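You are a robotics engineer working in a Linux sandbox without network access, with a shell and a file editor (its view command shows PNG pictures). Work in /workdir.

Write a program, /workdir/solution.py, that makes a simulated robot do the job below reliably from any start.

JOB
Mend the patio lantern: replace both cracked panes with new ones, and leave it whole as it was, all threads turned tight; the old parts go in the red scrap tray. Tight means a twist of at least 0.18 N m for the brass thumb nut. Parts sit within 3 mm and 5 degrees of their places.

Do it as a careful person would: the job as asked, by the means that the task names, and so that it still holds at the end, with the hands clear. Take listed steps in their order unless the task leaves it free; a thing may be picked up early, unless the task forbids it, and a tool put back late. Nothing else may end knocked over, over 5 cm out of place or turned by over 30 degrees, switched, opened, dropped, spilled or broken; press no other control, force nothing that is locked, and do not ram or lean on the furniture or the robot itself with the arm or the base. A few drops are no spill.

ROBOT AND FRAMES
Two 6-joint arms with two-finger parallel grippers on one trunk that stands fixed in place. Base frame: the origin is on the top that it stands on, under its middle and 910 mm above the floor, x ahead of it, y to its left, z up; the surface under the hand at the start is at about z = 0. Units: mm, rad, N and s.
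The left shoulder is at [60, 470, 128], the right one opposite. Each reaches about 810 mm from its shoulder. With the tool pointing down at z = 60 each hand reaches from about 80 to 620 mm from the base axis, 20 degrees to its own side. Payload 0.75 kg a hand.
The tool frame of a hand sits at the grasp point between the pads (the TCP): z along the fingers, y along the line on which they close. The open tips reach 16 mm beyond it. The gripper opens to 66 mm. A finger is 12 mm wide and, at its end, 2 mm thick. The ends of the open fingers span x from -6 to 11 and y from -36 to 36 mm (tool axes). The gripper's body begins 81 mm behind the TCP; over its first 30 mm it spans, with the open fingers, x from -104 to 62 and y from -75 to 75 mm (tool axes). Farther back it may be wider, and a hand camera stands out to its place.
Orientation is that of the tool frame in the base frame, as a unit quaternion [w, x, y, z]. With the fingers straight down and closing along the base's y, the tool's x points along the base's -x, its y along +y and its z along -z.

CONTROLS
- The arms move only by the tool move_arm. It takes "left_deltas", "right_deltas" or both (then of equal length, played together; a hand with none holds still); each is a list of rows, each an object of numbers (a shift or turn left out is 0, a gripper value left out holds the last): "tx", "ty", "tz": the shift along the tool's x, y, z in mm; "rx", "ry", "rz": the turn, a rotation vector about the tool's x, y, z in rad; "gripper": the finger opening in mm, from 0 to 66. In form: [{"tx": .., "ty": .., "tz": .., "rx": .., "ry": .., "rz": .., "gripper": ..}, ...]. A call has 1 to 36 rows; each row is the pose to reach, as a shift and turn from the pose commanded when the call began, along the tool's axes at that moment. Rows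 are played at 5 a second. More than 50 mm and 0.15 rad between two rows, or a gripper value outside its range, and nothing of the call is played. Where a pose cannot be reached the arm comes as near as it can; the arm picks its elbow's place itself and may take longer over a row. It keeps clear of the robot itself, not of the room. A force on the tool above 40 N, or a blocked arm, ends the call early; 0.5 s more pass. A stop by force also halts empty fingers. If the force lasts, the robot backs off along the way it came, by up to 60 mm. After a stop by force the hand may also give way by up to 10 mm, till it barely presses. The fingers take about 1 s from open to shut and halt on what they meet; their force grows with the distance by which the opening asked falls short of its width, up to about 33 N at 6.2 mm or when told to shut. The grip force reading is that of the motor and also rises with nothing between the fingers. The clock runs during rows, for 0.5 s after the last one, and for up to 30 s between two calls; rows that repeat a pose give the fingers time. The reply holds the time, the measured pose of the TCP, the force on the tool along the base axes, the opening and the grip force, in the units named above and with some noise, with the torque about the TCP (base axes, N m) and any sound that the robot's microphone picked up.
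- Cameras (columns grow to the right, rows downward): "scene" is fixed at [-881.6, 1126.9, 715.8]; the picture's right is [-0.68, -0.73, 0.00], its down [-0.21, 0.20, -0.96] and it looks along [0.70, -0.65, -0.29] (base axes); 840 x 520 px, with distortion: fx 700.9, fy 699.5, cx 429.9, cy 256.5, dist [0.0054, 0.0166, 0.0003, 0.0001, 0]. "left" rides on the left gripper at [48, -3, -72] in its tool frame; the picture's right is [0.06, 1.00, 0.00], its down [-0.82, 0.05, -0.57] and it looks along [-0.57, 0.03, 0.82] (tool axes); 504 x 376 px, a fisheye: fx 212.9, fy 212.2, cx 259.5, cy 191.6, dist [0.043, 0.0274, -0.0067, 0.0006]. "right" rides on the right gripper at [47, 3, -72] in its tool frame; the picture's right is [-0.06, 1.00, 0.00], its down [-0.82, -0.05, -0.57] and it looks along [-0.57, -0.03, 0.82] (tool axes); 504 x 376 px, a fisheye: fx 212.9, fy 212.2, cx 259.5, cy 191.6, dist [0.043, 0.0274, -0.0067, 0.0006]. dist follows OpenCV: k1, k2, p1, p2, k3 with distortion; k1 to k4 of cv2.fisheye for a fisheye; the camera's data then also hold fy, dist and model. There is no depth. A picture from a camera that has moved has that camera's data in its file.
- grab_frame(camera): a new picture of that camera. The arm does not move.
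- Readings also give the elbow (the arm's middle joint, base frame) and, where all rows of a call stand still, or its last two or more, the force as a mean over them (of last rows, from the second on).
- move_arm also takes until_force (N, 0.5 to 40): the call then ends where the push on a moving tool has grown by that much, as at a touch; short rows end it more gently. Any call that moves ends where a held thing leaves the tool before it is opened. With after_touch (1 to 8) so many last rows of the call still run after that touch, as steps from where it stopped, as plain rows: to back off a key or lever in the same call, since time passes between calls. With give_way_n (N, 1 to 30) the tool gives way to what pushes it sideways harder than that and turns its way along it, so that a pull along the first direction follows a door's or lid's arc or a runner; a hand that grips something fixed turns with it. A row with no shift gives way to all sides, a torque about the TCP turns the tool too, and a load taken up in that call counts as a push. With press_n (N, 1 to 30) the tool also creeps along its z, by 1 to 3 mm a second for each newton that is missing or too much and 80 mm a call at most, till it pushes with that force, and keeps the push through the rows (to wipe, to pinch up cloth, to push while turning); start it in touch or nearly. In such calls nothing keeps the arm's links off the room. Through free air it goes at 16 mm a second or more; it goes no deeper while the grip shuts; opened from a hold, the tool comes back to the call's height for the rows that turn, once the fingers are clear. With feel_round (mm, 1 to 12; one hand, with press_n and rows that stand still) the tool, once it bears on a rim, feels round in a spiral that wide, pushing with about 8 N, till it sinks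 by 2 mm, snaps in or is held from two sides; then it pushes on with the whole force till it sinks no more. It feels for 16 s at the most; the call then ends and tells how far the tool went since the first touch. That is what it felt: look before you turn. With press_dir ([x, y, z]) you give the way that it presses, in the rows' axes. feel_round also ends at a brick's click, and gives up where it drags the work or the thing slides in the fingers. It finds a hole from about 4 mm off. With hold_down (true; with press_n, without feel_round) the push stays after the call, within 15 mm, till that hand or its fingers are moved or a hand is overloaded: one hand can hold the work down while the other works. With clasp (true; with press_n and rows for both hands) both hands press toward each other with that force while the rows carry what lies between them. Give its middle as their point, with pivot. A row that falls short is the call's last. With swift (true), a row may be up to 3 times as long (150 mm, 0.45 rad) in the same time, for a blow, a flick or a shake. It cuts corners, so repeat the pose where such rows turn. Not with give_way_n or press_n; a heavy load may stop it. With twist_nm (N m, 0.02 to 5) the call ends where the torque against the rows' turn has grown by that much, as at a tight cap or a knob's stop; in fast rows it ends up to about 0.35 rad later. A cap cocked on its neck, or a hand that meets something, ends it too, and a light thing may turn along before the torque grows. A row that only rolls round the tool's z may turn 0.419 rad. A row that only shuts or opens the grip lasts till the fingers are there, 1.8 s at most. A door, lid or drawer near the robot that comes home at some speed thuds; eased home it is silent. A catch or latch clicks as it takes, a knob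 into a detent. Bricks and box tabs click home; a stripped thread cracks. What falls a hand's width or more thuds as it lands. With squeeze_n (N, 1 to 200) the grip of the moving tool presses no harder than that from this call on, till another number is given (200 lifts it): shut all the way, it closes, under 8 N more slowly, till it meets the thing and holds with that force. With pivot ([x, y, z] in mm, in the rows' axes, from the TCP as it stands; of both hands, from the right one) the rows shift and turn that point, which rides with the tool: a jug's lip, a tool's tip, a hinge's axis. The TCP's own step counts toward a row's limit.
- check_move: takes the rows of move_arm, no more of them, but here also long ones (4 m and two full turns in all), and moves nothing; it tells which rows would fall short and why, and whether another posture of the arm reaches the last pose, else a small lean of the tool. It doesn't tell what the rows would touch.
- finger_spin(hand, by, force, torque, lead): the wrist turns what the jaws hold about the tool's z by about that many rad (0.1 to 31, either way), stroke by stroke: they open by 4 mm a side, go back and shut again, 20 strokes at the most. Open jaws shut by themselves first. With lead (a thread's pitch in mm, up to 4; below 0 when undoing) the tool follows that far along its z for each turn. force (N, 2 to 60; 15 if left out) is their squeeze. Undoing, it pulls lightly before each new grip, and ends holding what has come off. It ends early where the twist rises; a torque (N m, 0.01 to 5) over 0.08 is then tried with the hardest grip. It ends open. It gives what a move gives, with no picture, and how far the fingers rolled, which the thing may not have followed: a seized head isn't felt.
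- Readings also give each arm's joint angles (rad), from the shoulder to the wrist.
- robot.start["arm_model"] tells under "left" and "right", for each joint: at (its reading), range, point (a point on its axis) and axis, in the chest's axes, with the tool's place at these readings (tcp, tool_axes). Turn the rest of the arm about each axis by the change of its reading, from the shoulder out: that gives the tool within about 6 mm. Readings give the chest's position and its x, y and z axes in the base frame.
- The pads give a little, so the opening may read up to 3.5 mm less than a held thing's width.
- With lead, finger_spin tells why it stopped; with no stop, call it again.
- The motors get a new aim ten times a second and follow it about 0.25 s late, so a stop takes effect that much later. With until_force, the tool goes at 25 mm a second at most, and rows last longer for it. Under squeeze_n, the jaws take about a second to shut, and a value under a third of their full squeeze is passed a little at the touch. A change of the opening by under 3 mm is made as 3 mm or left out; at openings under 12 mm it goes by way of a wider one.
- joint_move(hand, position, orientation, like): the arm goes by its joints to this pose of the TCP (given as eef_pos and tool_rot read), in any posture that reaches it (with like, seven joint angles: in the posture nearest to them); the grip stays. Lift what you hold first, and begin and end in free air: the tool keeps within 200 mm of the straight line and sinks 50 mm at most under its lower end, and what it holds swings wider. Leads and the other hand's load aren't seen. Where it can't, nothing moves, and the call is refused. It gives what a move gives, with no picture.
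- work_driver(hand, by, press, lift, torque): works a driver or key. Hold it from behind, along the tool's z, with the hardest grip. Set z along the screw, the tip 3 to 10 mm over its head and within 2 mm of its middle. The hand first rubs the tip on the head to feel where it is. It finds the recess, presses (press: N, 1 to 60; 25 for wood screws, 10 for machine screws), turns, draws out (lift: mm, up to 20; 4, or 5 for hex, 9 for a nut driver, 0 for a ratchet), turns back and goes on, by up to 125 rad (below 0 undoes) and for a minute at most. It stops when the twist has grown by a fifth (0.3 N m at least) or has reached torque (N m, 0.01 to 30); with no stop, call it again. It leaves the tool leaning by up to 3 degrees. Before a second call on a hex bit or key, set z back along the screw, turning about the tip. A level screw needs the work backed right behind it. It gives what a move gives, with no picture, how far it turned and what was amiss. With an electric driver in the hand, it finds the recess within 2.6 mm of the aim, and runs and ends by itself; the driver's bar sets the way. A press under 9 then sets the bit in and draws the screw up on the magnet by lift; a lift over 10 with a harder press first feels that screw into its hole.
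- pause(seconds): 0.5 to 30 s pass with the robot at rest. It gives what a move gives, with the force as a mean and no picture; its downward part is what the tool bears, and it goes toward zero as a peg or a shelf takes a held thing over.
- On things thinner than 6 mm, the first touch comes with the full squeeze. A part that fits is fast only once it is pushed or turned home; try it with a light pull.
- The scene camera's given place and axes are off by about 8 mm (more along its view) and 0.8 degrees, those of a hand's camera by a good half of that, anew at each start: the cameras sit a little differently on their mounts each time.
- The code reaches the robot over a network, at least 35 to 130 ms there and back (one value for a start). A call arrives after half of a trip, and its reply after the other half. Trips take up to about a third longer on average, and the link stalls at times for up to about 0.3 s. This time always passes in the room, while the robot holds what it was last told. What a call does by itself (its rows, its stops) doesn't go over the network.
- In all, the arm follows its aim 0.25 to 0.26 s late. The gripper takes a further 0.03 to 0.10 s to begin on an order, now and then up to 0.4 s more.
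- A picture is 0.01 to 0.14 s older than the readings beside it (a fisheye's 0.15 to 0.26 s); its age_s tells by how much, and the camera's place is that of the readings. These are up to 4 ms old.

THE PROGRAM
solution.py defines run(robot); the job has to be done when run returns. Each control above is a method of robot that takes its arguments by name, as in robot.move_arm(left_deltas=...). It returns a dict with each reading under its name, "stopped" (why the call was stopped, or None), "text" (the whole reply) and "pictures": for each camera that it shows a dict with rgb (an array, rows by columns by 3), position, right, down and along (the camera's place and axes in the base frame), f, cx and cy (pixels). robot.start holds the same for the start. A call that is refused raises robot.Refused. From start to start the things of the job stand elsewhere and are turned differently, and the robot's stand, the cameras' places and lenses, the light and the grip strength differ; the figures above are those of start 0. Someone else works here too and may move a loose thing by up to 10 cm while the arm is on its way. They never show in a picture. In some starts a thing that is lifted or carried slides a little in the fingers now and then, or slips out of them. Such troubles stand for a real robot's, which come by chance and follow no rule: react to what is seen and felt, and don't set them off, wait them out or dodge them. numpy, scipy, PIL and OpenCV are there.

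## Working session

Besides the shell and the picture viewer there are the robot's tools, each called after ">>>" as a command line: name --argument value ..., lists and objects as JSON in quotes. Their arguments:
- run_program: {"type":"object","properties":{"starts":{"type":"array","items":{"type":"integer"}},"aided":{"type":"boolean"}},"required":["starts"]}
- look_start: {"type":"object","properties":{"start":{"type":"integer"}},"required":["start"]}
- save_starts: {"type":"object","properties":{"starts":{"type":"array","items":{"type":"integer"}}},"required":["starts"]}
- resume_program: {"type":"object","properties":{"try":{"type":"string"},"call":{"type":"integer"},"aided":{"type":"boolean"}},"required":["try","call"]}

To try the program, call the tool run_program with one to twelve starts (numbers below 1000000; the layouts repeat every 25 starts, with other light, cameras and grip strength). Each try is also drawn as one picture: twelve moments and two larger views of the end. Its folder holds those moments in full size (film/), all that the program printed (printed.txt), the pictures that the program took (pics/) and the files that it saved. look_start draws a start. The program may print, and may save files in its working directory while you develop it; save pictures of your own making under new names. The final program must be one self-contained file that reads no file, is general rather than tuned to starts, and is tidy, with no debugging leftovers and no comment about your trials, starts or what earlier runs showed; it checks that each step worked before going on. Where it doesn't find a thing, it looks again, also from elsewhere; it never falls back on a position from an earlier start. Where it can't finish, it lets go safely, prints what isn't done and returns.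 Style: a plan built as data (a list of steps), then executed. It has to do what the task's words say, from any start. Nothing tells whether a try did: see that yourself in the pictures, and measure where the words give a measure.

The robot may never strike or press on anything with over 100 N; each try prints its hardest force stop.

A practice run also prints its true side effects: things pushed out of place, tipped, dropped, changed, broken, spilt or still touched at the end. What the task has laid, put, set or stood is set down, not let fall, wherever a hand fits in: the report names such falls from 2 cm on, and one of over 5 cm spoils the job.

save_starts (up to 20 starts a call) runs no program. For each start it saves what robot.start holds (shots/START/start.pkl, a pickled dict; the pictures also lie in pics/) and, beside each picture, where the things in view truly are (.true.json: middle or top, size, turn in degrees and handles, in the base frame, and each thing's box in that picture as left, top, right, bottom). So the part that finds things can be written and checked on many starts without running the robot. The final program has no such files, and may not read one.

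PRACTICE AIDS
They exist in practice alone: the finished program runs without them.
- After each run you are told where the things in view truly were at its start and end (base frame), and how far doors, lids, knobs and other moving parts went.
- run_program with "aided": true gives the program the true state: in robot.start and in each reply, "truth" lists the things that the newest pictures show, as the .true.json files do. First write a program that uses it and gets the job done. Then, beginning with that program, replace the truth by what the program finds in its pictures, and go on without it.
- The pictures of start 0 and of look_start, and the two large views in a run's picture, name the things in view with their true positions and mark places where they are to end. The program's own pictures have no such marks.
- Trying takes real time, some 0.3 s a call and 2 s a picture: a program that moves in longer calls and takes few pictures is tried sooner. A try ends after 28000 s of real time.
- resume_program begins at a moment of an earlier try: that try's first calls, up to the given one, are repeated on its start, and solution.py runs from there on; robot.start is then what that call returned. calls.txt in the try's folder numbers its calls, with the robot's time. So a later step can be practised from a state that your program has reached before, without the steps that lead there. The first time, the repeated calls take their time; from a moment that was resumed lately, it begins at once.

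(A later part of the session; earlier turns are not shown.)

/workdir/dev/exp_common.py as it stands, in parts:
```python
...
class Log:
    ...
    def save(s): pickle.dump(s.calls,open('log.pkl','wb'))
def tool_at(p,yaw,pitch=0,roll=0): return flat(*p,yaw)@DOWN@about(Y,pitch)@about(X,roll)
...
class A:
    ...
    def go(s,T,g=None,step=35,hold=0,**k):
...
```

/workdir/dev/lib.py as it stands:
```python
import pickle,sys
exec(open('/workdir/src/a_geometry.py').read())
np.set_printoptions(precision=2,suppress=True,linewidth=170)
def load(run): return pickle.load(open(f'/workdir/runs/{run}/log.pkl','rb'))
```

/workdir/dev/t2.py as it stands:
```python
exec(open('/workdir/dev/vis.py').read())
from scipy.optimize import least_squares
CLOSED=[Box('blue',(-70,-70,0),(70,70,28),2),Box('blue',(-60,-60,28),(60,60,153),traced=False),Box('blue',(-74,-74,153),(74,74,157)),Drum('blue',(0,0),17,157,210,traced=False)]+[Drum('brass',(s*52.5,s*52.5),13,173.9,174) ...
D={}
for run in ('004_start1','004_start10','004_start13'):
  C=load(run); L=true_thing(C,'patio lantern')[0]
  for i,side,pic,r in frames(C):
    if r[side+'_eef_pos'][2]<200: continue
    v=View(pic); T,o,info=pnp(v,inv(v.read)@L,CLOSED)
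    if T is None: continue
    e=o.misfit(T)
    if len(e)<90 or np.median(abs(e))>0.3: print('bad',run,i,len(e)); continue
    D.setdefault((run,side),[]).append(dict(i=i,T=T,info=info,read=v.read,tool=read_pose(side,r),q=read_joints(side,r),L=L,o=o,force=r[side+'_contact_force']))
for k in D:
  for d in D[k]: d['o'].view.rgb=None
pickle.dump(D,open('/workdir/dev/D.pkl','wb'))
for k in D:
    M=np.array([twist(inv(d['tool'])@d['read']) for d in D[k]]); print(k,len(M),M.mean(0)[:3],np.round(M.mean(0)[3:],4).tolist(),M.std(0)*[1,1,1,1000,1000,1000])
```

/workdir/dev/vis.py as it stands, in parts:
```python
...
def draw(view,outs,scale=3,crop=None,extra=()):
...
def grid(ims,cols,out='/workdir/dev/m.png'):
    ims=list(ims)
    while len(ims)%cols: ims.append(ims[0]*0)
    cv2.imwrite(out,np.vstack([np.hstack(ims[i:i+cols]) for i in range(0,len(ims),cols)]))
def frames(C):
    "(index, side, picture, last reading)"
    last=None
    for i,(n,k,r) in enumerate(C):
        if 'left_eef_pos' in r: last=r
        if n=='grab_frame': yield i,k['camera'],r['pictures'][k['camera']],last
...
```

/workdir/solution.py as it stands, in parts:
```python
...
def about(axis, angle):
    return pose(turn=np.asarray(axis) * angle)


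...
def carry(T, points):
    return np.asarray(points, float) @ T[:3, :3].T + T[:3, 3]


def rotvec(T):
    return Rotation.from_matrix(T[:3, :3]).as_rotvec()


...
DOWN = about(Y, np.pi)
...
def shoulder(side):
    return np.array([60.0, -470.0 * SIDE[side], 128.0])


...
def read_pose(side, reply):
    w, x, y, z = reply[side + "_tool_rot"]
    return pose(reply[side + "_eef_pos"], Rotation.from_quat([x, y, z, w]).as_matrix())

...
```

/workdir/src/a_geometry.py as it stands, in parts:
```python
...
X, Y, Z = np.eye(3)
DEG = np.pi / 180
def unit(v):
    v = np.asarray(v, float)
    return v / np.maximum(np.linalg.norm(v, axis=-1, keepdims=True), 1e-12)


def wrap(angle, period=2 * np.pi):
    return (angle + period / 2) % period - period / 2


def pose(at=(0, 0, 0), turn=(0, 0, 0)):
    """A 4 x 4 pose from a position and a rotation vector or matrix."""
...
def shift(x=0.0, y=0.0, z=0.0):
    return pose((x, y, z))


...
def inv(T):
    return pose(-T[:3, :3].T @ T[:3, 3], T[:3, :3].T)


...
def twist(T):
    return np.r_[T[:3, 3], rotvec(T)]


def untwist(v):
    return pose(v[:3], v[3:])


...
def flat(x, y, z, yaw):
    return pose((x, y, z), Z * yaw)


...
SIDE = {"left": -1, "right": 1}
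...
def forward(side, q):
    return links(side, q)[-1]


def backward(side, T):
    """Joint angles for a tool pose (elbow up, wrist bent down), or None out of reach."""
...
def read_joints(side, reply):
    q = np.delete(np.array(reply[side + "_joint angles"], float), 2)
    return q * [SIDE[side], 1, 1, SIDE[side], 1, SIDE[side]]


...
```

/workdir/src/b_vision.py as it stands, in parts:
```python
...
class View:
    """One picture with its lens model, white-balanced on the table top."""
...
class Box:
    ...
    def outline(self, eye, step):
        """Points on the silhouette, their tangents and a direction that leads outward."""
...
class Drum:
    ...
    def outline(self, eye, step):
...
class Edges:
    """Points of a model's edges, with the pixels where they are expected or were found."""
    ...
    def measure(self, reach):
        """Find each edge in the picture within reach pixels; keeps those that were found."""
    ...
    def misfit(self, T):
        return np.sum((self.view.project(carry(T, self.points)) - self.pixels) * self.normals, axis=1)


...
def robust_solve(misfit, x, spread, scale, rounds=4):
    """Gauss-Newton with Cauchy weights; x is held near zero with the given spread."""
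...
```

```bash
cd /workdir; cat > dev/t5.py <<'E'
exec(open('/workdir/dev/vis.py').read())
from scipy.optimize import least_squares
D=pickle.load(open('/workdir/dev/D.pkl','rb'))
MOUNT={'left':pose((47.5,-2.97,-71.55),(-0.4908,-0.4614,1.459)),'right':pose((47.4,2.97,-71.4),(-0.4687,-0.498,1.5733))}
# lines: start, end, outward
G0=np.array([[8.5,2.2,12,17,17.5,-27],[6.5,.3,14.1,0,.2,14.2],[-2.6,.5,11,-19,5.3,-35],[26,29,-47,26,35,-47]],float)
OUT=np.array([[1,1,.3],[0,-1,1],[-1,-1,0],[1,0,1.]]); N=[14,5,16,5]
def wires(G,opening):
    P,T,O,I=[],[],[],[]
    for k,(g,o,n) in enumerate(zip(G,OUT,N)):
        for sg in (-1,1):
            m=np.array([1,sg,1]); t=np.linspace(0,1,n)[:,None]
            P.append((g[:3]*(1-t)+g[3:]*t+[0,opening/2,0])*m); T.append(np.tile(unit(g[3:]-g[:3])*m,(n,1))); O.append(np.tile(unit(o)*m,(n,1))); I+=[k]*n
    return [np.concatenate(a) for a in (P,T,O)],np.array(I)
sets={}
for run in ('004_start1','004_start10','004_start13'):
  C=load(run)
  for i,side,pic,r in frames(C):
    if r[side+'_eef_pos'][2]<200 and r[side+'_opening']>15: sets.setdefault((run,side),[]).append((View(pic),r[side+'_opening']))
keys=list(sets); P=shift(0,0,160)
for k in keys:
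    for d in D[k]:
        q2=backward(k[1],d['read']@inv(MOUNT[k[1]])); d['q2']=d['q'] if q2 is None or d['q'][2]<0.5 else d['q']+wrap(q2-d['q'])
def kin(k,x):
    out=[]
    for d in D[k]:
        cam=forward(k[1],d['q2']+x[:6])@MOUNT[k[1]]@untwist(x[6:12]); L=d['L']@flat(x[12],x[13],0,x[14])
        out.append(twist(inv(inv(cam)@L@P)@d['T']@P)*[1,1,1,57.3,57.3,57.3])
    return (np.array(out)/[.3,.3,.3,.2,.2,.15]).ravel()
sp=np.r_[[.05]*6,[4]*3,[.008]*3,.3,.3,.005]
xs={k:least_squares(lambda x:np.r_[kin(k,x),x/sp],np.zeros(15),loss='soft_l1').x for k in keys}
for k in keys: print(k,xs[k][6:9],xs[k][9:12]/DEG)
B=[]
for g in G0:
    t=unit(g[3:]-g[:3]); a=unit(np.cross(t,[.3,.5,.8])); B.append((a,np.cross(t,a)))
def geo(z): return np.array([np.r_[g[:3]+z[4*i]*B[i][0]+z[4*i+1]*B[i][1],g[3:]+z[4*i+2]*B[i][0]+z[4*i+3]*B[i][1]] for i,g in enumerate(G0)])
z=np.zeros(16)
for reach in (10,5,2.5,2):
    meas={}
    for k in keys:
        T=inv(MOUNT[k[1]]@untwist(xs[k][6:12])); meas[k]=[]
        for v,o in sets[k]:
            (p,t,out),I=wires(geo(z),o); e=Edges(v,T,p,t,out,['black']*len(p)).measure(reach)
            idx=[int(np.argmin(np.linalg.norm(p-q,axis=1))) for q in e.points]; meas[k].append((e,idx,o,I[idx]))
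    def fres(k,x,z):
        T=inv(MOUNT[k[1]]@untwist(x[6:12])); G=geo(z); out=[]
        for e,idx,o,I in meas[k]:
            e.points=wires(G,o)[0][0][idx]; out.append(e.misfit(T))
        return np.concatenate(out)
    def res(X):
        z=X[:16]; out=[z/10]
        for j,k in enumerate(keys):
            x=X[16+15*j:31+15*j]; out+=[kin(k,x),x/sp,fres(k,x,z)/0.3]
        return np.concatenate(out)
    s=least_squares(res,np.concatenate([z]+[xs[k] for k in keys]),loss='soft_l1',max_nfev=8,x_scale='jac')
    z=s.x[:16]; xs={k:s.x[16+15*j:31+15*j] for j,k in enumerate(keys)}
print(np.round(geo(z),2).tolist())
for k in keys:
    r=fres(k,xs[k],z); I=np.concatenate([m[3] for m in meas[k]])
    print(k,xs[k][6:9],xs[k][9:12]/DEG,'dq',xs[k][:6]/DEG,'res',[(int((I==i).sum()),round(float(np.median(r[I==i])),2),round(float(np.std(r[I==i])),2)) for i in range(4)],kin(k,xs[k]).std().round(2))
grid([draw(e.view,[(e,inv(MOUNT[k[1]]@untwist(xs[k][6:12])))],2,(0,120,504,340)) for k in keys[:2] for e,_,_,_ in meas[k][::3]],2)
E
time python3 dev/t5.py
```

```text
Traceback (most recent call last):
  File "/workdir/dev/t5.py", line 3, in <module>
    D=pickle.load(open('/workdir/dev/D.pkl','rb'))
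AttributeError: Can't get attribute 'Outline' on <module '__main__' from '/workdir/dev/t5.py'>

real	0m0.830s
user	0m0.878s
sys	0m0.120s
```

View /workdir/dev/m.png

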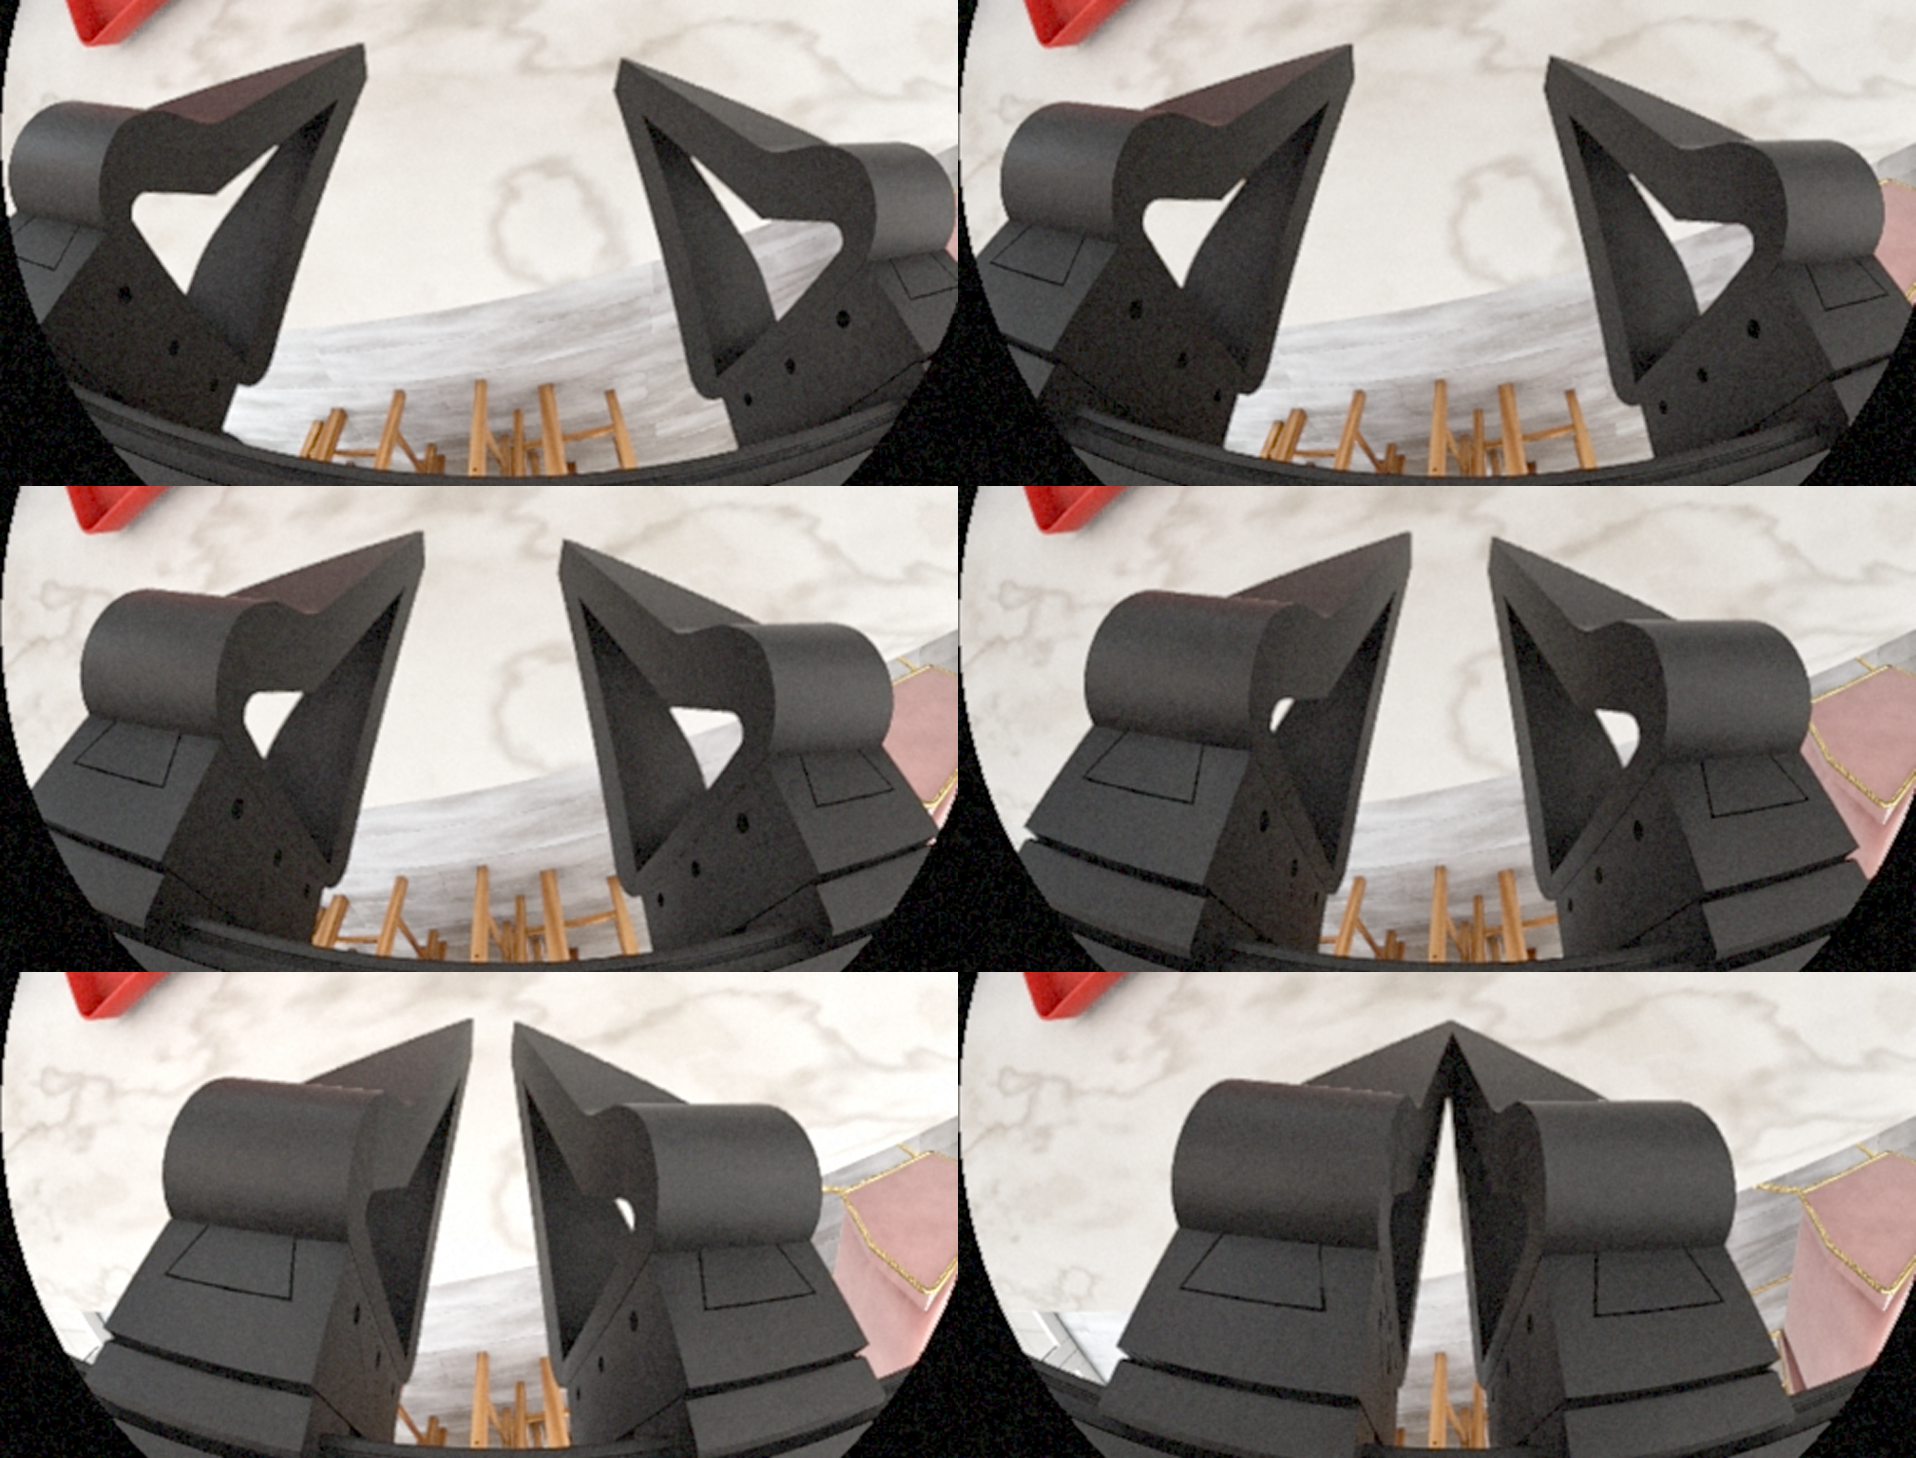

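```bash
cd /workdir; python3 dev/t2.py >/dev/null; time python3 dev/t5.py
```

```text
('004_start1', 'left') [ 0.06  5.32 -6.94] [0.13 0.13 0.14]
('004_start1', 'right') [5.52 3.24 2.82] [-0.01 -0.02  0.01]
('004_start10', 'left') [-3.15  2.21 -6.72] [-0.03  0.14  0.13]
('004_start10', 'right') [ 0.58 -0.28 -5.14] [-0.14  0.07 -0.02]
('004_start13', 'left') [-0.79 -0.36  0.62] [-0.63  0.2   0.14]
('004_start13', 'right') [2.16 4.63 2.37] [ 0.5   0.11 -0.02]
[[8.68, 2.85, 12.29, 16.47, 19.69, -26.26], [6.51, 0.02, 14.45, 0.0, -0.06, 14.21], [-2.64, 0.29, 10.99, -19.16, 4.92, -34.98], [25.74, 29.0, -54.29, 25.45, 35.0, -53.34]]
('004_start1', 'left') [ 0.26  5.02 -6.68] [0.08 0.18 0.02] dq [ 0.64  0.3  -0.24 -0.78  1.27  1.66] res [(112, -0.03, 0.12), (40, -0.01, 0.13), (128, 0.04, 0.09), (1, 0.29, 0.0)] 0.58
('004_start1', 'right') [5.26 3.37 2.84] [ 0.05 -0.    0.  ] dq [-1.37 -0.22  0.16  2.3   1.13  3.55] res [(112, 0.0, 0.12), (40, 0.01, 0.13), (128, -0.06, 0.1), (1, 0.12, 0.0)] 0.9
('004_start10', 'left') [-2.37  2.66 -6.81] [-0.01 -0.13  0.39] dq [-0.25 -0.02  0.36 -0.47 -1.17 -0.53] res [(112, -0.02, 0.12), (40, 0.01, 0.09), (128, 0.04, 0.1), (1, -0.02, 0.0)] 0.74
('004_start10', 'right') [ 0.91 -0.72 -4.  ] [-0.16 -0.25  0.43] dq [ 1.31  0.42 -0.48 -0.86 -1.65 -2.85] res [(112, -0.01, 0.12), (40, -0.0, 0.16), (128, 0.13, 0.13), (0, nan, nan)] 1.11
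('004_start13', 'left') [-0.51 -0.24 -0.04] [-0.61  0.12  0.28] dq [-0.44  0.35 -0.52  1.31  0.46 -0.55] res [(112, -0.01, 0.15), (40, -0.0, 0.14), (128, -0.07, 0.14), (0, nan, nan)] 0.83
('004_start13', 'right') [2.45 4.99 1.33] [ 0.43 -0.12  0.26] dq [-0.22 -0.24  0.54  1.86 -1.16 -4.87] res [(112, -0.02, 0.11), (40, 0.01, 0.15), (128, -0.07, 0.12), (0, nan, nan)] 0.9
numpy/_core/fromnumeric.py:3860: RuntimeWarning: Mean of empty slice.
  return _methods._mean(a, axis=axis, dtype=dtype,
numpy/_core/_methods.py:144: RuntimeWarning: invalid value encountered in scalar divide
  ret = ret.dtype.type(ret / rcount)
numpy/_core/_methods.py:222: RuntimeWarning: Degrees of freedom <= 0 for slice
  ret = _var(a, axis=axis, dtype=dtype, out=out, ddof=ddof,
numpy/_core/_methods.py:180: RuntimeWarning: invalid value encountered in divide
  arrmean = um.true_divide(arrmean, div, out=arrmean,
numpy/_core/_methods.py:214: RuntimeWarning: invalid value encountered in scalar divide
  ret = ret.dtype.type(ret / rcount)

real	1m39.137s
user	1m41.135s
sys	0m0.224s
```

```bash
cd /workdir; cat > dev/exp3.py <<'E'
def run(robot):
    robot=Log(robot); out=open('out.txt','w'); rng=np.random.default_rng(0)
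    arms={s:A(robot,s) for s in SIDE}
    arms['left'].go(tool_at((300,470,326),0))
    side='right'; a=arms[side]
    for p in ((330,-160,270),(300,-380,260)):
        T0=tool_at(p,0.8); a.go(T0); q0=backward(side,T0)
        def rep(tag,q): print(tag,np.round((read_joints(side,a.last)-q)*1000),np.round(a.T[:3,3]-forward(side,q)[:3,3],1),a.last[side+'_contact_force'],a.last[side+'_torque'],file=out)
        amp=np.array([.03,.04,.05,.06,.06,.08])
        for rep_ in range(2):
          for s in (1,-1):
            sg=s*np.array([1,1,-1,1,1,1]) if rep_ else s*np.ones(6)
            a.go(forward(side,q0-sg*amp)); a.go(T0,step=6); rep(f'from {sg}',q0)
            for t in (0.5,2,8):
                a.last=robot.pause(seconds=t); rep(f'   pause {t}',q0)
        for k in list(range(0,12))+list(range(10,-8,-1)):
            q=q0+k*np.array([2,2,-3,4,4,5])*1e-3; a.go(forward(side,q)); print(k,np.round((read_joints(side,a.last)-q0)*1000),np.round((read_joints(side,a.last)-q)*1000),file=out)
    robot.save()
E
cat src/a_geometry.py dev/exp_common.py dev/exp3.py > solution.py
```

```text
(no output)
```

>>> run_program --starts '[6,20]' --aided true

```text
start 6: the program ran to its end; ended at 170 s after 103 calls; force stops 0; side effects: none; picture: runs/007_start6/film.png
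truly, at the start (base frame, mm): patio lantern middle [159.0, -72.0, 85.0], turned -4.0 degrees; lantern pane middle [233.0, -310.0, 65.0], turned 92.0 degrees; lantern pane middle [180.0, -313.0, 65.0], turned 92.0 degrees; lantern pane middle [162.0, -22.0, 85.0], turned -4.0 degrees; lantern pane middle [109.0, -68.0, 85.0], turned 86.0 degrees; lantern frame middle [159.0, -72.0, 148.0], turned -4.0 degrees; lantern roof middle [159.0, -72.0, 189.0], turned -4.0 degrees; brass thumb nut middle [103.0, -120.0, 165.0], turned -4.0 degrees; brass thumb nut middle [215.0, -23.0, 165.0], turned -4.0 degrees; cracked pane middle [155.0, -122.0, 85.0], turned -4.0 degrees; cracked pane middle [209.0, -75.0, 85.0], turned 86.0 degrees; scrap tray top [206.0, 174.0, 4.0], turned 117.0 degrees; pane block middle [207.0, -312.0, 17.0], turned 92.0 degrees; red scrap tray middle [206.0, 174.0, 15.0], turned 117.0 degrees
truly, at the end (base frame, mm): patio lantern middle [159.0, -72.0, 85.0], turned -4.0 degrees; lantern pane middle [233.0, -310.0, 65.0], turned 92.0 degrees; lantern pane middle [180.0, -313.0, 65.0], turned 92.0 degrees; lantern pane middle [162.0, -22.0, 85.0], turned -4.0 degrees; lantern pane middle [109.0, -68.0, 85.0], turned 86.0 degrees; lantern frame middle [159.0, -72.0, 148.0], turned -4.0 degrees; lantern roof middle [159.0, -72.0, 189.0], turned -4.0 degrees; brass thumb nut middle [103.0, -120.0, 165.0], turned -4.0 degrees; brass thumb nut middle [215.0, -23.0, 165.0], turned -4.0 degrees; cracked pane middle [155.0, -122.0, 85.0], turned -4.0 degrees; cracked pane middle [209.0, -75.0, 85.0], turned 86.0 degrees; scrap tray top [206.0, 174.0, 4.0], turned 117.0 degrees; pane block middle [207.0, -312.0, 17.0], turned 92.0 degrees; red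 scrap tray middle [206.0, 174.0, 15.0], turned 117.0 degrees

start 20: the program ran to its end; ended at 170 s after 103 calls; force stops 0; side effects: none; picture: runs/007_start20/film.png
truly, at the start (base frame, mm): patio lantern middle [153.0, -75.0, 85.0], turned 114.0 degrees; lantern pane middle [209.0, -328.0, 65.0], turned 82.0 degrees; lantern pane middle [156.0, -320.0, 65.0], turned 82.0 degrees; lantern pane middle [108.0, -95.0, 85.0], turned 114.0 degrees; lantern pane middle [174.0, -121.0, 85.0], turned -156.0 degrees; lantern frame middle [153.0, -75.0, 148.0], turned 114.0 degrees; lantern roof middle [153.0, -75.0, 189.0], turned 114.0 degrees; brass thumb nut middle [223.0, -102.0, 165.0], turned 114.0 degrees; brass thumb nut middle [84.0, -48.0, 165.0], turned 114.0 degrees; cracked pane middle [199.0, -55.0, 85.0], turned 114.0 degrees; cracked pane middle [133.0, -29.0, 85.0], turned -156.0 degrees; scrap tray top [203.0, 217.0, 4.0], turned 61.0 degrees; pane block middle [183.0, -324.0, 17.0], turned 82.0 degrees; red scrap tray middle [203.0, 217.0, 15.0], turned 61.0 degrees
truly, at the end (base frame, mm): patio lantern middle [153.0, -75.0, 85.0], turned 114.0 degrees; lantern pane middle [209.0, -328.0, 65.0], turned 82.0 degrees; lantern pane middle [156.0, -320.0, 65.0], turned 82.0 degrees; lantern pane middle [108.0, -95.0, 85.0], turned 114.0 degrees; lantern pane middle [174.0, -121.0, 85.0], turned -156.0 degrees; lantern frame middle [153.0, -75.0, 148.0], turned 114.0 degrees; lantern roof middle [153.0, -75.0, 189.0], turned 114.0 degrees; brass thumb nut middle [223.0, -102.0, 165.0], turned 114.0 degrees; brass thumb nut middle [84.0, -48.0, 165.0], turned 114.0 degrees; cracked pane middle [199.0, -55.0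, 85.0], turned 114.0 degrees; cracked pane middle [133.0, -29.0, 85.0], turned -156.0 degrees; scrap tray top [203.0, 217.0, 4.0], turned 61.0 degrees; pane block middle [183.0, -324.0, 17.0], turned 82.0 degrees; red scrap tray middle [203.0, 217.0, 15.0], turned 61.0 degrees
```

```bash
cd /workdir; cat runs/007_start6/out.txt | tr -s ' ' | head -62; grep from runs/007_start20/out.txt | tr -s ' '
```

```text
from [1. 1. 1. 1. 1. 1.] [-1. -9. -2. -5. -4. -3.] [ 1.2 -1.1 4. ] [-0.6, -0.7, 1.1] [0.05, -0.08, -0.01]
 pause 0.5 [-1. -7. -2. -5. -2. -3.] [ 0.9 -1.1 3.5] [-0.8, 0.0, 1.0] [0.03, -0.1, -0.02]
 pause 2 [-1. -7. 0. -5. -2. -3.] [ 0.6 -1.1 2.7] [0.0, -1.3, 1.2] [0.04, -0.1, 0.01]
 pause 8 [ 1. -5. 3. -3. -0. -3.] [ 0.1 -1. 1.2] [-1.1, -1.1, 0.3] [0.02, -0.02, -0.02]
from [-1. -1. -1. -1. -1. -1.] [ 5. 26. 8. -2. 3. 2.] [ -0.1 2.2 -13.3] [0.3, -0.6, -1.3] [-0.06, 0.11, 0.01]
 pause 0.5 [ 5. 25. 8. -2. 2. 2.] [ 0.2 2.2 -12.8] [0.7, 1.1, 0.1] [-0.06, 0.07, -0.01]
 pause 2 [ 3. 25. 7. -2. 2. 2.] [ 0.6 2.2 -11.7] [0.9, 1.8, -0.9] [-0.06, 0.07, -0.01]
 pause 8 [ 3. 19. 3. -2. 2. 2.] [ 1. 1.8 -9.3] [2.2, 1.8, -0.6] [-0.04, 0.05, 0.0]
from [ 1 1 -1 1 1 1] [-2. -3. 1. -7. 5. -9.] [ 0.6 -2.8 1. ] [-3.2, -5.1, -4.3] [0.06, -0.16, 0.0]
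 pause 0.5 [-2. -3. 1. -7. 5. -9.] [ 0.6 -2.6 1.2] [-3.2, -4.5, -3.6] [0.09, -0.1, 0.0]
 pause 2 [-1. -2. -2. -7. 7. -9.] [ 0.9 -2.1 1.5] [-3.4, -3.6, -2.7] [0.04, -0.07, -0.01]
 pause 8 [-1. 0. -6. -7. 7. -9.] [ 0.6 -1.5 1.9] [-1.6, -2.0, -1.4] [0.01, -0.05, 0.03]
from [-1 -1 1 -1 -1 -1] [ 5. 30. -7. 2. 8. 4.] [ 0.5 4.5 -9.8] [5.6, 6.6, 4.5] [-0.08, 0.08, 0.03]
 pause 0.5 [ 5. 28. -6. 2. 7. 2.] [ 0.5 4.2 -9.9] [4.2, 6.3, 3.4] [-0.06, 0.08, 0.02]
 pause 2 [ 5. 25. 0. 2. 2. 2.] [ 0.5 3.7 -9.7] [4.6, 5.9, 3.5] [-0.03, 0.11, -0.02]
 pause 8 [ 5. 19. 3. 0. -0. 2.] [ 0.1 2.9 -9.3] [3.0, 3.5, 1.7] [-0.01, 0.03, -0.04]
0 [ 5. 19. 3. 0. -0. 2.] [ 5. 19. 3. 0. -0. 2.]
1 [ 5. 19. 3. 0. -0. 2.] [ 3. 17. 6. -4. -4. -3.]
2 [ 5. 19. 3. 5. 2. 9.] [ 1. 15. 9. -3. -6. -1.]
3 [ 5. 19. -2. 10. 12. 11.] [-1. 13. 7. -2. -0. -4.]
4 [ 8. 19. -4. 10. 14. 16.] [-0. 11. 8. -6. -2. -4.]
5 [ 8. 19. -7. 16. 19. 18.] [-2. 9. 8. -4. -1. -7.]
6 [ 10. 19. -13. 21. 24. 21.] [-2. 7. 5. -3. -0. -9.]
7 [ 10. 19. -13. 21. 26. 23.] [ -4. 5. 8. -7. -2. -12.]
8 [ 13. 19. -13. 26. 28. 37.] [-3. 3. 11. -6. -4. -3.]
9 [ 13. 19. -23. 31. 40. 40.] [-5. 1. 4. -5. 4. -5.]
10 [ 19. 19. -25. 31. 40. 45.] [-1. -1. 5. -9. -0. -5.]
11 [ 22. 19. -28. 37. 42. 51.] [-0. -3. 5. -7. -2. -4.]
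10 [ 22. 19. -28. 37. 42. 51.] [ 2. -1. 2. -3. 2. 1.]
9 [ 20. 19. -28. 37. 42. 49.] [ 2. 1. -1. 1. 6. 4.]
8 [ 20. 19. -28. 28. 35. 42.] [ 4. 3. -4. -4. 3. 2.]
7 [ 20. 19. -27. 28. 35. 42.] [ 6. 5. -6. 0. 7. 7.]
6 [ 19. 19. -16. 21. 22. 39.] [ 7. 7. 2. -3. -2. 9.]
5 [ 15. 19. -14. 19. 21. 33.] [ 5. 9. 1. -1. 1. 8.]
4 [ 12. 19. -14. 19. 21. 19.] [ 4. 11. -2. 3. 5. -1.]
3 [ 10. 19. -14. 12. 21. 19.] [ 4. 13. -5. 0. 9. 4.]
2 [ 5. 19. -9. 10. 10. 12.] [ 1. 15. -3. 2. 2. 2.]
1 [ 5. 19. -2. 2. 5. 11.] [ 3. 17. 1. -2. 1. 6.]
0 [ 5. 18. 0. 2. 3. -0.] [ 5. 18. 0. 2. 3. -0.]
-1 [ 3. 18. 0. -7. 3. -2.] [ 5. 20. -3. -3. 7. 3.]
-2 [ 1. 18. 0. -7. 2. -5.] [ 5. 22. -6. 1. 10. 5.]
-3 [ -1. 18. 7. -12. -9. -9.] [ 5. 24. -2. 0. 3. 6.]
-4 [ -1. 18. 7. -14. -9. -10.] [ 7. 26. -5. 2. 7. 10.]
-5 [ -2. 18. 10. -23. -18. -23.] [ 8. 28. -5. -3. 2. 2.]
-6 [ -6. 16. 10. -23. -18. -26.] [ 6. 28. -8. 1. 6. 4.]
-7 [ -6. 14. 12. -31. -21. -30.] [ 8. 28. -9. -3. 7. 5.]
from [1. 1. 1. 1. 1. 1.] [ -6. -14. -0. -0. -5. -9.] [-0.3 -2. 4. ] [0.5, 0.1, 1.4] [-0.03, -0.1, -0.01]
 pause 0.5 [ -6. -12. -0. 5. -3. -9.] [-0.6 -1.1 3.4] [0.0, 0.2, -0.3] [0.02, -0.15, -0.01]
 pause 2 [ -6. -11. 2. 5. -1. -9.] [-0.7 -1.2 3. ] [0.0, 0.3, 0.6] [0.01, -0.14, -0.02]
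 pause 8 [-8. -9. 4. 5. -1. -9.] [-1.6 -1.7 1.8] [-0.9, 0.9, -0.3] [-0.01, -0.06, -0.03]
from [-1. -1. -1. -1. -1. -1.] [-1. 16. 12. 7. 2. -1.] [-0.6 0.7 -6.9] [0.9, 0.1, -1.9] [0.02, 0.06, 0.01]
 pause 0.5 [-5. 16. 11. 7. 2. -4.] [-0.5 0.1 -6.7] [-1.4, 1.0, -2.8] [-0.02, 0.14, -0.05]
 pause 2 [-5. 14. 9. 7. 2. -4.] [-0.1 0. -5.9] [0.0, 0.3, -0.8] [-0.01, 0.13, -0.02]
 pause 8 [-6. 12. 5. 5. 1. -4.] [ 0.6 -0.1 -4.1] [1.2, 1.3, -0.2] [0.01, 0.03, 0.0]
from [ 1 1 -1 1 1 1] [ -6. -16. 16. -2. -5. -8.] [-2.8 -2.8 -0.5] [-2.4, -2.2, -3.6] [0.01, -0.09, 0.05]
 pause 0.5 [ -5. -11. 12. -0. -3. -8.] [-2.1 -2.1 -0.4] [-3.4, -1.6, -3.2] [-0.02, -0.14, 0.03]
 pause 2 [ -5. -11. 11. -0. -3. -8.] [-1.9 -2.1 0.1] [-3.0, -1.5, -1.7] [-0.05, -0.07, 0.03]
 pause 8 [-5. -9. 7. -0. -1. -8.] [-1.4 -1.4 0.9] [-1.2, -0.6, -1.0] [0.01, -0.08, -0.01]
from [-1 -1 1 -1 -1 -1] [-1. 16. -3. 9. 2. -1.] [ 1.4 2.4 -2.7] [4.5, 2.3, 2.3] [0.04, 0.11, -0.03]
 pause 0.5 [-1. 14. -2. 9. 2. -1.] [ 1.1 2.1 -2.7] [3.2, 1.7, 2.6] [0.02, 0.09, -0.02]
 pause 2 [-1. 14. -0. 9. 2. -1.] [ 0.9 1.9 -3. ] [3.0, 2.4, 1.4] [0.0, 0.06, -0.03]
 pause 8 [-3. 10. 2. 7. 1. -1.] [ 0.6 1.2 -3. ] [1.9, 0.9, 0.4] [0.0, 0.05, 0.01]
from [1. 1. 1. 1. 1. 1.] [ 3. 5. -13. -12. -2. 2.] [3.1 1.4 2.2] [0.5, 0.3, 2.0] [0.05, -0.06, 0.02]
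from [-1. -1. -1. -1. -1. -1.] [10. 32. 10. -7. 3. 4.] [ -0.2 3.2 -15.5] [-0.3, 0.6, -0.8] [-0.1, 0.09, 0.0]
from [ 1 1 -1 1 1 1] [ 3. 2. 10. -9. -2. -2.] [ 0.2 -0.9 -3.5] [-4.1, -5.6, -4.5] [0.06, -0.12, 0.0]
from [-1 -1 1 -1 -1 -1] [10. 32. 1. -7. 2. 4.] [ 1. 4.3 -13.2] [5.7, 6.2, 3.7] [-0.06, 0.07, -0.02]
from [1. 1. 1. 1. 1. 1.] [ -1. -14. 2. -9. -10. -4.] [ 0.4 -2.2 3.3] [1.4, -0.5, 1.7] [0.03, -0.12, 0.01]
from [-1. -1. -1. -1. -1. -1.] [ 8. 21. 7. -3. 8. 5.] [-0.5 1.3 -7. ] [-0.3, 0.9, -2.7] [-0.01, 0.14, -0.03]
from [ 1 1 -1 1 1 1] [-1. -9. 16. -9. -5. -4.] [-1.9 -2.8 -2. ] [-2.2, -2.2, -4.0] [-0.02, -0.13, 0.04]
from [-1 -1 1 -1 -1 -1] [ 6. 17. -7. -3. 6. 3.] [ 2.1 1.7 -2. ] [4.0, 2.1, 3.6] [0.01, 0.14, -0.02]
```

```bash
cd /workdir; cat > src/c_models.py <<'E'

# -------------------------------------------------------------------- models

STUD = 52.5
NUT_TOP = 17.0
MOUNT = {"left": pose((47.5, -2.97, -71.55), (-0.4908, -0.4614, 1.4590)),
         "right": pose((47.4, 2.97, -71.40), (-0.4687, -0.4980, 1.5733))}
FINGER_LINES = [((8.68, 2.85, 12.29), (16.47, 19.69, -26.26), (1, 1, 0.3), 14),
                ((6.51, 0.02, 14.45), (0.0, -0.06, 14.21), (0, -1, 1), 5),
                ((-2.64, 0.29, 10.99), (-19.16, 4.92, -34.98), (-1, -1, 0), 16)]

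CLOSED = [Box("blue", (-70, -70, 0), (70, 70, 28), 2), Box("blue", (-60, -60, 28), (60, 60, 153), traced=False),
          Box("blue", (-74, -74, 153), (74, 74, 157)), Drum("blue", (0, 0), 17, 157, 210, traced=False)]
for s in (1, -1):
    CLOSED += [Drum("brass", (s * STUD, s * STUD), 13, 173.9, 174),
               Drum("knurl", (s * STUD, s * STUD), 12.9, 162, 173.9, traced=False)]


def finger_edges(view, T, opening):
    parts = []
    for first, last, out, count in FINGER_LINES:
        for mirror in np.array([[1, -1, 1], [1, 1, 1]]):
            points = (np.linspace(first, last, count) + Y * opening / 2) * mirror
            parts.append((points, np.tile(unit(points[-1] - points[0]), (count, 1)),
                          np.tile(unit(out) * mirror, (count, 1))))
    points, tangents, outward = (np.concatenate(a) for a in zip(*parts))
    return Edges(view, T, points, tangents, outward, ["black"] * len(points))


def fit_mount(side, shots):
    """The camera's pose in the tool frame, from pictures of the fingers at several openings."""
    def tool_in_camera(x):
        return inv(MOUNT[side] @ untwist(x))

    x = np.zeros(6)
    for reach in (30, 20, 12, 6, 3, 2):
        found = [finger_edges(view, tool_in_camera(x), opening).measure(reach) for view, opening in shots]
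        x, information = robust_solve(lambda x: np.concatenate([e.misfit(tool_in_camera(x)) for e in found]),
                                      x, np.array([5, 5, 5, 0.006, 0.006, 0.006]), max(reach / 5, 0.3))
    misfit = np.concatenate([e.misfit(tool_in_camera(x)) for e in found])
    return inv(tool_in_camera(x)), np.sum(np.abs(misfit) < 0.5) / (70 * len(shots))
E
cat > src/d_arm.py <<'E'

# --------------------------------------------------------------- arm control

FRICTION = np.array([0.0030, 0.0140, 0.0060, 0.0030, 0.0035, 0.0040])
JOINT_LOW = np.array([-1.10, -1.2, 0.42, -1.7, 0.15, -2.90])
JOINT_HIGH = np.array([1.30, 1.15, 2.70, 1.7, 2.14, 2.90])


class Trouble(Exception):
    """A step did not work out."""


class Arm:
    """One arm. Poses are true ones: the readings corrected by the calibrated joint offsets."""

    def __init__(self, robot, side):
        self.robot, self.side, self.reply = robot, side, robot.start
        self.offsets, self.mount, self.sag = np.zeros(6), MOUNT[side], np.zeros(6)
        self.command = read_pose(side, robot.start)

    def call(self, control, **arguments):
        self.reply = getattr(self.robot, control)(**arguments)
        return self.reply

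    @property
    def joints(self):
        coarse = read_joints(self.side, self.reply)
        fine = backward(self.side, read_pose(self.side, self.reply))
        if fine is None or np.abs(wrap(fine - coarse)).max() > 0.012:
            return coarse
        return coarse + wrap(fine - coarse)

    @property
    def tool(self):
        return forward(self.side, self.joints + self.offsets)

    @property
    def opening(self):
        return self.reply[self.side + "_opening"]

    def solve(self, T):
        """The joint readings at a tool pose, or None where the arm can't take it."""
        q = backward(self.side, T)
        if q is None:
            return None
        q = q - self.offsets
        mirrored = q * [SIDE[self.side], 1, 1, 1, 1, 1]
        return q if np.all((mirrored > JOINT_LOW) & (mirrored < JOINT_HIGH)) else None

    def need(self, T):
        q = self.solve(T)
        if q is None:
            raise Trouble(f"the {self.side} arm can't reach {np.round(T[:3, 3])}")
        return q

    def play(self, commands, gripper=None, **options):
        """Send joint-space commands as rows; False if the arm was stopped or fell short."""
        poses, last = [], self.command
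        for T in (forward(self.side, q) for q in commands):
            step = twist(inv(last) @ T)
            count = int(max(np.linalg.norm(step[:3]) / 48, np.linalg.norm(step[3:]) / 0.145)) + 1
            poses += [last @ untwist(step * (i + 1) / count) for i in range(count)]
            last = T
        while poses:
            rows = []
            for T in poses[:36]:
                step = twist(inv(self.command) @ T)
                if rows and np.linalg.norm(step[3:]) > 2.8:
                    break
                rows.append(dict(zip(("tx", "ty", "tz", "rx", "ry", "rz"), map(float, step))))
                if gripper is not None:
                    rows[-1]["gripper"] = float(gripper)
            reply = self.call("move_arm", **{self.side + "_deltas": rows}, **options)
            self.command, poses = poses[len(rows) - 1], poses[len(rows):]
            if reply["stopped"] or "out of reach" in reply["text"]:
                self.resync()
                return False
        return True

    def resync(self):
        self.command = forward(self.side, self.joints - self.sag)

    def follow(self, path, gripper=None, relax=True, **options):
        """Go through joint readings, leading each joint by its friction."""
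        path = np.array(path)
        moves = np.diff(np.vstack([self.joints, path]), axis=0)
        whole = np.abs(moves).sum(axis=0)
        lead = FRICTION * np.clip(moves / (0.15 * whole / len(path) + 0.0007), -1, 1)
        commands = list(path - self.sag + lead)
        if relax:
            commands += [commands[-1], commands[-1], path[-1] - self.sag]
        return self.play(commands, gripper, **options)

    def swing(self, T, gripper=None, speed=1.0):
        """A free move by the joints."""
        first, last = self.joints, self.need(T)
        way = sum(np.linalg.norm(np.diff([forward(self.side, q)[:3, 3] for q in np.linspace(first, last, 6)], axis=0), axis=1))
        turn = np.abs(last - first)
        count = int(max(way / 34, (turn[0] + turn[5]) / 0.13, turn.max() / 0.10) / speed) + 2
        share = np.arange(1, count + 1) / count
        share = 0.5 * share + 0.25 * (1 - np.cos(np.pi * share))
        if not self.follow(first + share[:, None] * (last - first), gripper):
            raise Trouble(f"the {self.side} arm was stopped on its way")

    def line(self, T, step=12.0, gripper=None, relax=True, **options):
        """A straight move of the tool; step is the way in mm per row."""
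        first = self.tool
        turn = rotvec(T @ inv(first))
        way = T[:3, 3] - first[:3, 3]
        count = int(max(np.linalg.norm(way), 250 * np.linalg.norm(turn)) / step) + 1
        path = [self.need(pose(first[:3, 3] + way * s, (pose(turn=turn * s) @ first)[:3, :3]))
                for s in np.arange(1, count + 1) / count]
        return self.follow(path, gripper, relax, **options)

    def settle(self, T, tolerance=0.7, point=(0, 0, 0), tries=6):
        """Correct in free air until a point of the tool is at its place."""
        goal = self.need(T)
        for _ in range(tries):
            miss = np.linalg.norm(carry(self.tool, point) - carry(T, point))
            if miss < tolerance and np.linalg.norm(rotvec(inv(T) @ self.tool)) < 0.012:
                break
            self.sag = self.joints - backward(self.side, self.command)
            self.follow([goal])
        return np.linalg.norm(carry(self.tool, point) - carry(T, point))

    def grip(self, opening, squeeze=200):
        row = {"gripper": float(opening)}
        self.call("move_arm", **{self.side + "_deltas": [row, row, row]}, squeeze_n=squeeze)
        return self.opening

    def look(self):
        self.call("pause", seconds=0.5)
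        view = View(self.robot.grab_frame(camera=self.side)["pictures"][self.side])
        view.joints = self.joints
        view.pose = self.tool @ self.mount
        return view
E
cat > dev/exp_common.py <<'E'

import pickle
np.set_printoptions(precision=2,suppress=True,linewidth=170)
OUT=open('out.txt','w',buffering=1)
def say(*a): print(*a,file=OUT)
class Log:
    def __init__(s,robot): s.r=robot; s.calls=[]; s.start=robot.start; s.Refused=robot.Refused; s.calls.append(('start',{},robot.start))
    def __getattr__(s,n):
        def f(**k):
            r=getattr(s.r,n)(**k); s.calls.append((n,k,r))
            extra=[l for l in r['text'].split('\n') if not l.startswith(('t:','left_','right_','chest','left joints','right joints','taken'))]
            if extra: say('   #',len(s.calls)-1,n,extra)
            return r
        return f
    def save(s): pickle.dump(s.calls,open('log.pkl','wb'))
def tool_at(p,yaw,pitch=0,roll=0): return flat(*p,yaw)@DOWN@about(Y,pitch)@about(X,roll)
def true_thing(reply,name):
    return [flat(t['centre'][0],t['centre'][1],0,t['yaw']*DEG) for t in reply['truth'] if t['name']==name]
def truth(robot,names=None):
    r=robot.grab_frame(camera='scene')
    for t in r['truth']:
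        if 'centre' in t and (names is None or any(n in t['name'] for n in names)): say('     truth',t['name'],t['centre'],t['yaw'],t['tilt'])
    return r
def pnp(view,T,solids,others=(),reaches=(25,15,8,4,2.5,2),pivot=(0,0,150)):
    P=pose(pivot); T0=T; x=np.zeros(6)
    place=lambda x:T0@P@untwist(x)@inv(P)
    for reach in reaches:
        o=outline(view,place(x),solids,others).measure(reach)
        if len(o.points)<10: return None,o,None
        x,info=robust_solve(lambda x:o.misfit(place(x)),x,np.array([30,30,30,.15,.15,.15]),max(reach/5,0.4))
    return place(x),o,info
def quick_calib(a,L):
    shots=[]; obs=[]; c=L[:3,3]; sh=shoulder(a.side); az=np.arctan2(*(c-sh)[1::-1]); rng=np.random.default_rng(0)
    n=0
    for _ in range(3000):
        yaw=az+[0,1.2,-1.2,2,-2,0][n]+rng.uniform(-.4,.4); R=tool_at((0,0,0),yaw,rng.uniform(-.3,.5),rng.uniform(-.25,.25))
        cam=c+[0,0,157]-R[:3,:3]@unit([-0.12,0,1])*rng.uniform(170,240); T=pose(cam-R[:3,:3]@np.array([48,0,-72.]),R[:3,:3])
        if T[2,3]<262 or a.solve(T) is None: continue
        a.swing(T,[66,40,66,25,66,66][n]); v=a.look(); shots.append((v,a.opening)); n+=1
        M,o,info=pnp(v,inv(v.pose)@L,CLOSED); obs.append((v.joints,M))
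        if n==6: break
    a.mount,q=fit_mount(a.side,shots); say('mount',twist(inv(MOUNT[a.side])@a.mount)*[1,1,1,57,57,57],q)
    P=shift(0,0,160)
    def res(x): return np.concatenate([twist(inv(inv(forward(a.side,q+x[:6])@a.mount)@L@flat(x[6],x[7],0,x[8])@P)@M@P)*[1,1,1,100,100,100] for q,M in obs])
    x,_=robust_solve(res,np.zeros(9),np.r_[[.04]*6,.4,.4,.005],3.0,6)
    a.offsets=x[:6]; say('offsets',x[:6]/DEG,x[6:],'res',res(x).reshape(-1,6).std(0))
    return L@flat(x[6],x[7],0,x[8])
def state(a,tag='',T=None):
    r=a.reply; say(tag,'t',r['t'],'p',a.tool[:3,3],'' if T is None else f'err {a.tool[:3,3]-T[:3,3]} {rotvec(a.tool@inv(T))/DEG}','F',r[a.side+'_contact_force'],r[a.side+'_torque'],'open',a.opening,r[a.side+'_gripper_force'])
def run(robot):
    robot=Log(robot)
    try: main(robot)
    finally: robot.save()
E
cat > dev/exp4.py <<'E'
def main(robot):
    L=true_thing(robot.start,'patio lantern')[0]
    a=Arm(robot,'right'); b=Arm(robot,'left'); b.swing(tool_at((300,470,326),0))
    L=quick_calib(a,L); c=L[:3,3]; az=np.arctan2(*(c-shoulder('right'))[1::-1])
    T=tool_at((c[0],c[1],250),az); a.swing(T,60); state(a,'above',T); say(a.settle(T)); state(a,'settled',T); a.look()
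    T=tool_at((c[0],c[1],200),az); a.line(T,6); state(a,'down',T); say(a.settle(T)); state(a,'settled',T); a.look()
    a.grip(0); state(a,'gripped',T); a.look()
    for dz in (3,6,10,15,20,30,40):
        a.play([a.need(shift(0,0,dz)@T)-a.sag]); state(a,f'lift {dz}',T)
    a.look(); truth(robot,['patio'])
    for dz in (30,20,10,5,0):
        a.play([a.need(shift(0,0,dz)@T)-a.sag]); state(a,f'lower {dz}',T)
    a.grip(60); state(a,'open',T); truth(robot,['patio'])
    a.line(shift(0,0,60)@T)
E
cat > dev/mk.sh <<'E'
cd /workdir; cat src/[a-d]_*.py dev/exp_common.py "$@" > solution.py
E
bash dev/mk.sh dev/exp4.py
```

```text
(no output)
```

>>> run_program --starts '[2]' --aided true

```text
start 2: the program ran to its end; ended at 91 s after 60 calls; force stops 0; side effects: none; picture: runs/008_start2/film.png
truly, at the start (base frame, mm): patio lantern middle [219.0, -54.0, 85.0], turned -19.0 degrees; lantern pane middle [298.0, -253.0, 65.0], turned 87.0 degrees; lantern pane middle [245.0, -250.0, 65.0], turned 87.0 degrees; lantern pane middle [235.0, -6.0, 85.0], turned -19.0 degrees; lantern pane middle [172.0, -38.0, 85.0], turned 71.0 degrees; lantern frame middle [219.0, -54.0, 148.0], turned -19.0 degrees; lantern roof middle [219.0, -54.0, 189.0], turned -19.0 degrees; brass thumb nut middle [153.0, -86.0, 165.0], turned -19.0 degrees; brass thumb nut middle [286.0, -21.0, 165.0], turned -19.0 degrees; cracked pane middle [203.0, -101.0, 85.0], turned -19.0 degrees; cracked pane middle [267.0, -70.0, 85.0], turned 71.0 degrees; scrap tray top [257.0, 259.0, 4.0], turned 79.0 degrees; pane block middle [272.0, -252.0, 17.0], turned 87.0 degrees; red scrap tray middle [257.0, 259.0, 15.0], turned 79.0 degrees
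truly, at the end (base frame, mm): patio lantern middle [220.0, -53.0, 85.0], turned -19.0 degrees; lantern pane middle [298.0, -253.0, 65.0], turned 87.0 degrees; lantern pane middle [245.0, -250.0, 65.0], turned 87.0 degrees; lantern pane middle [236.0, -5.0, 85.0], turned -19.0 degrees; lantern pane middle [172.0, -37.0, 85.0], turned 71.0 degrees; lantern frame middle [220.0, -53.0, 148.0], turned -19.0 degrees; lantern roof middle [220.0, -53.0, 189.0], turned -19.0 degrees; brass thumb nut middle [153.0, -85.0, 165.0], turned -19.0 degrees; brass thumb nut middle [286.0, -20.0, 165.0], turned -19.0 degrees; cracked pane middle [204.0, -100.0, 85.0], turned -19.0 degrees; cracked pane middle [267.0, -69.0, 85.0], turned 71.0 degrees; scrap tray top [257.0, 259.0, 4.0], turned 79.0 degrees; pane block middle [272.0, -252.0, 17.0], turned 87.0 degrees; red scrap tray middle [257.0, 259.0, 15.0], turned 79.0 degrees; leaflet middle [-173.0, -169.0, 133.0], turned 87.0 degrees
```

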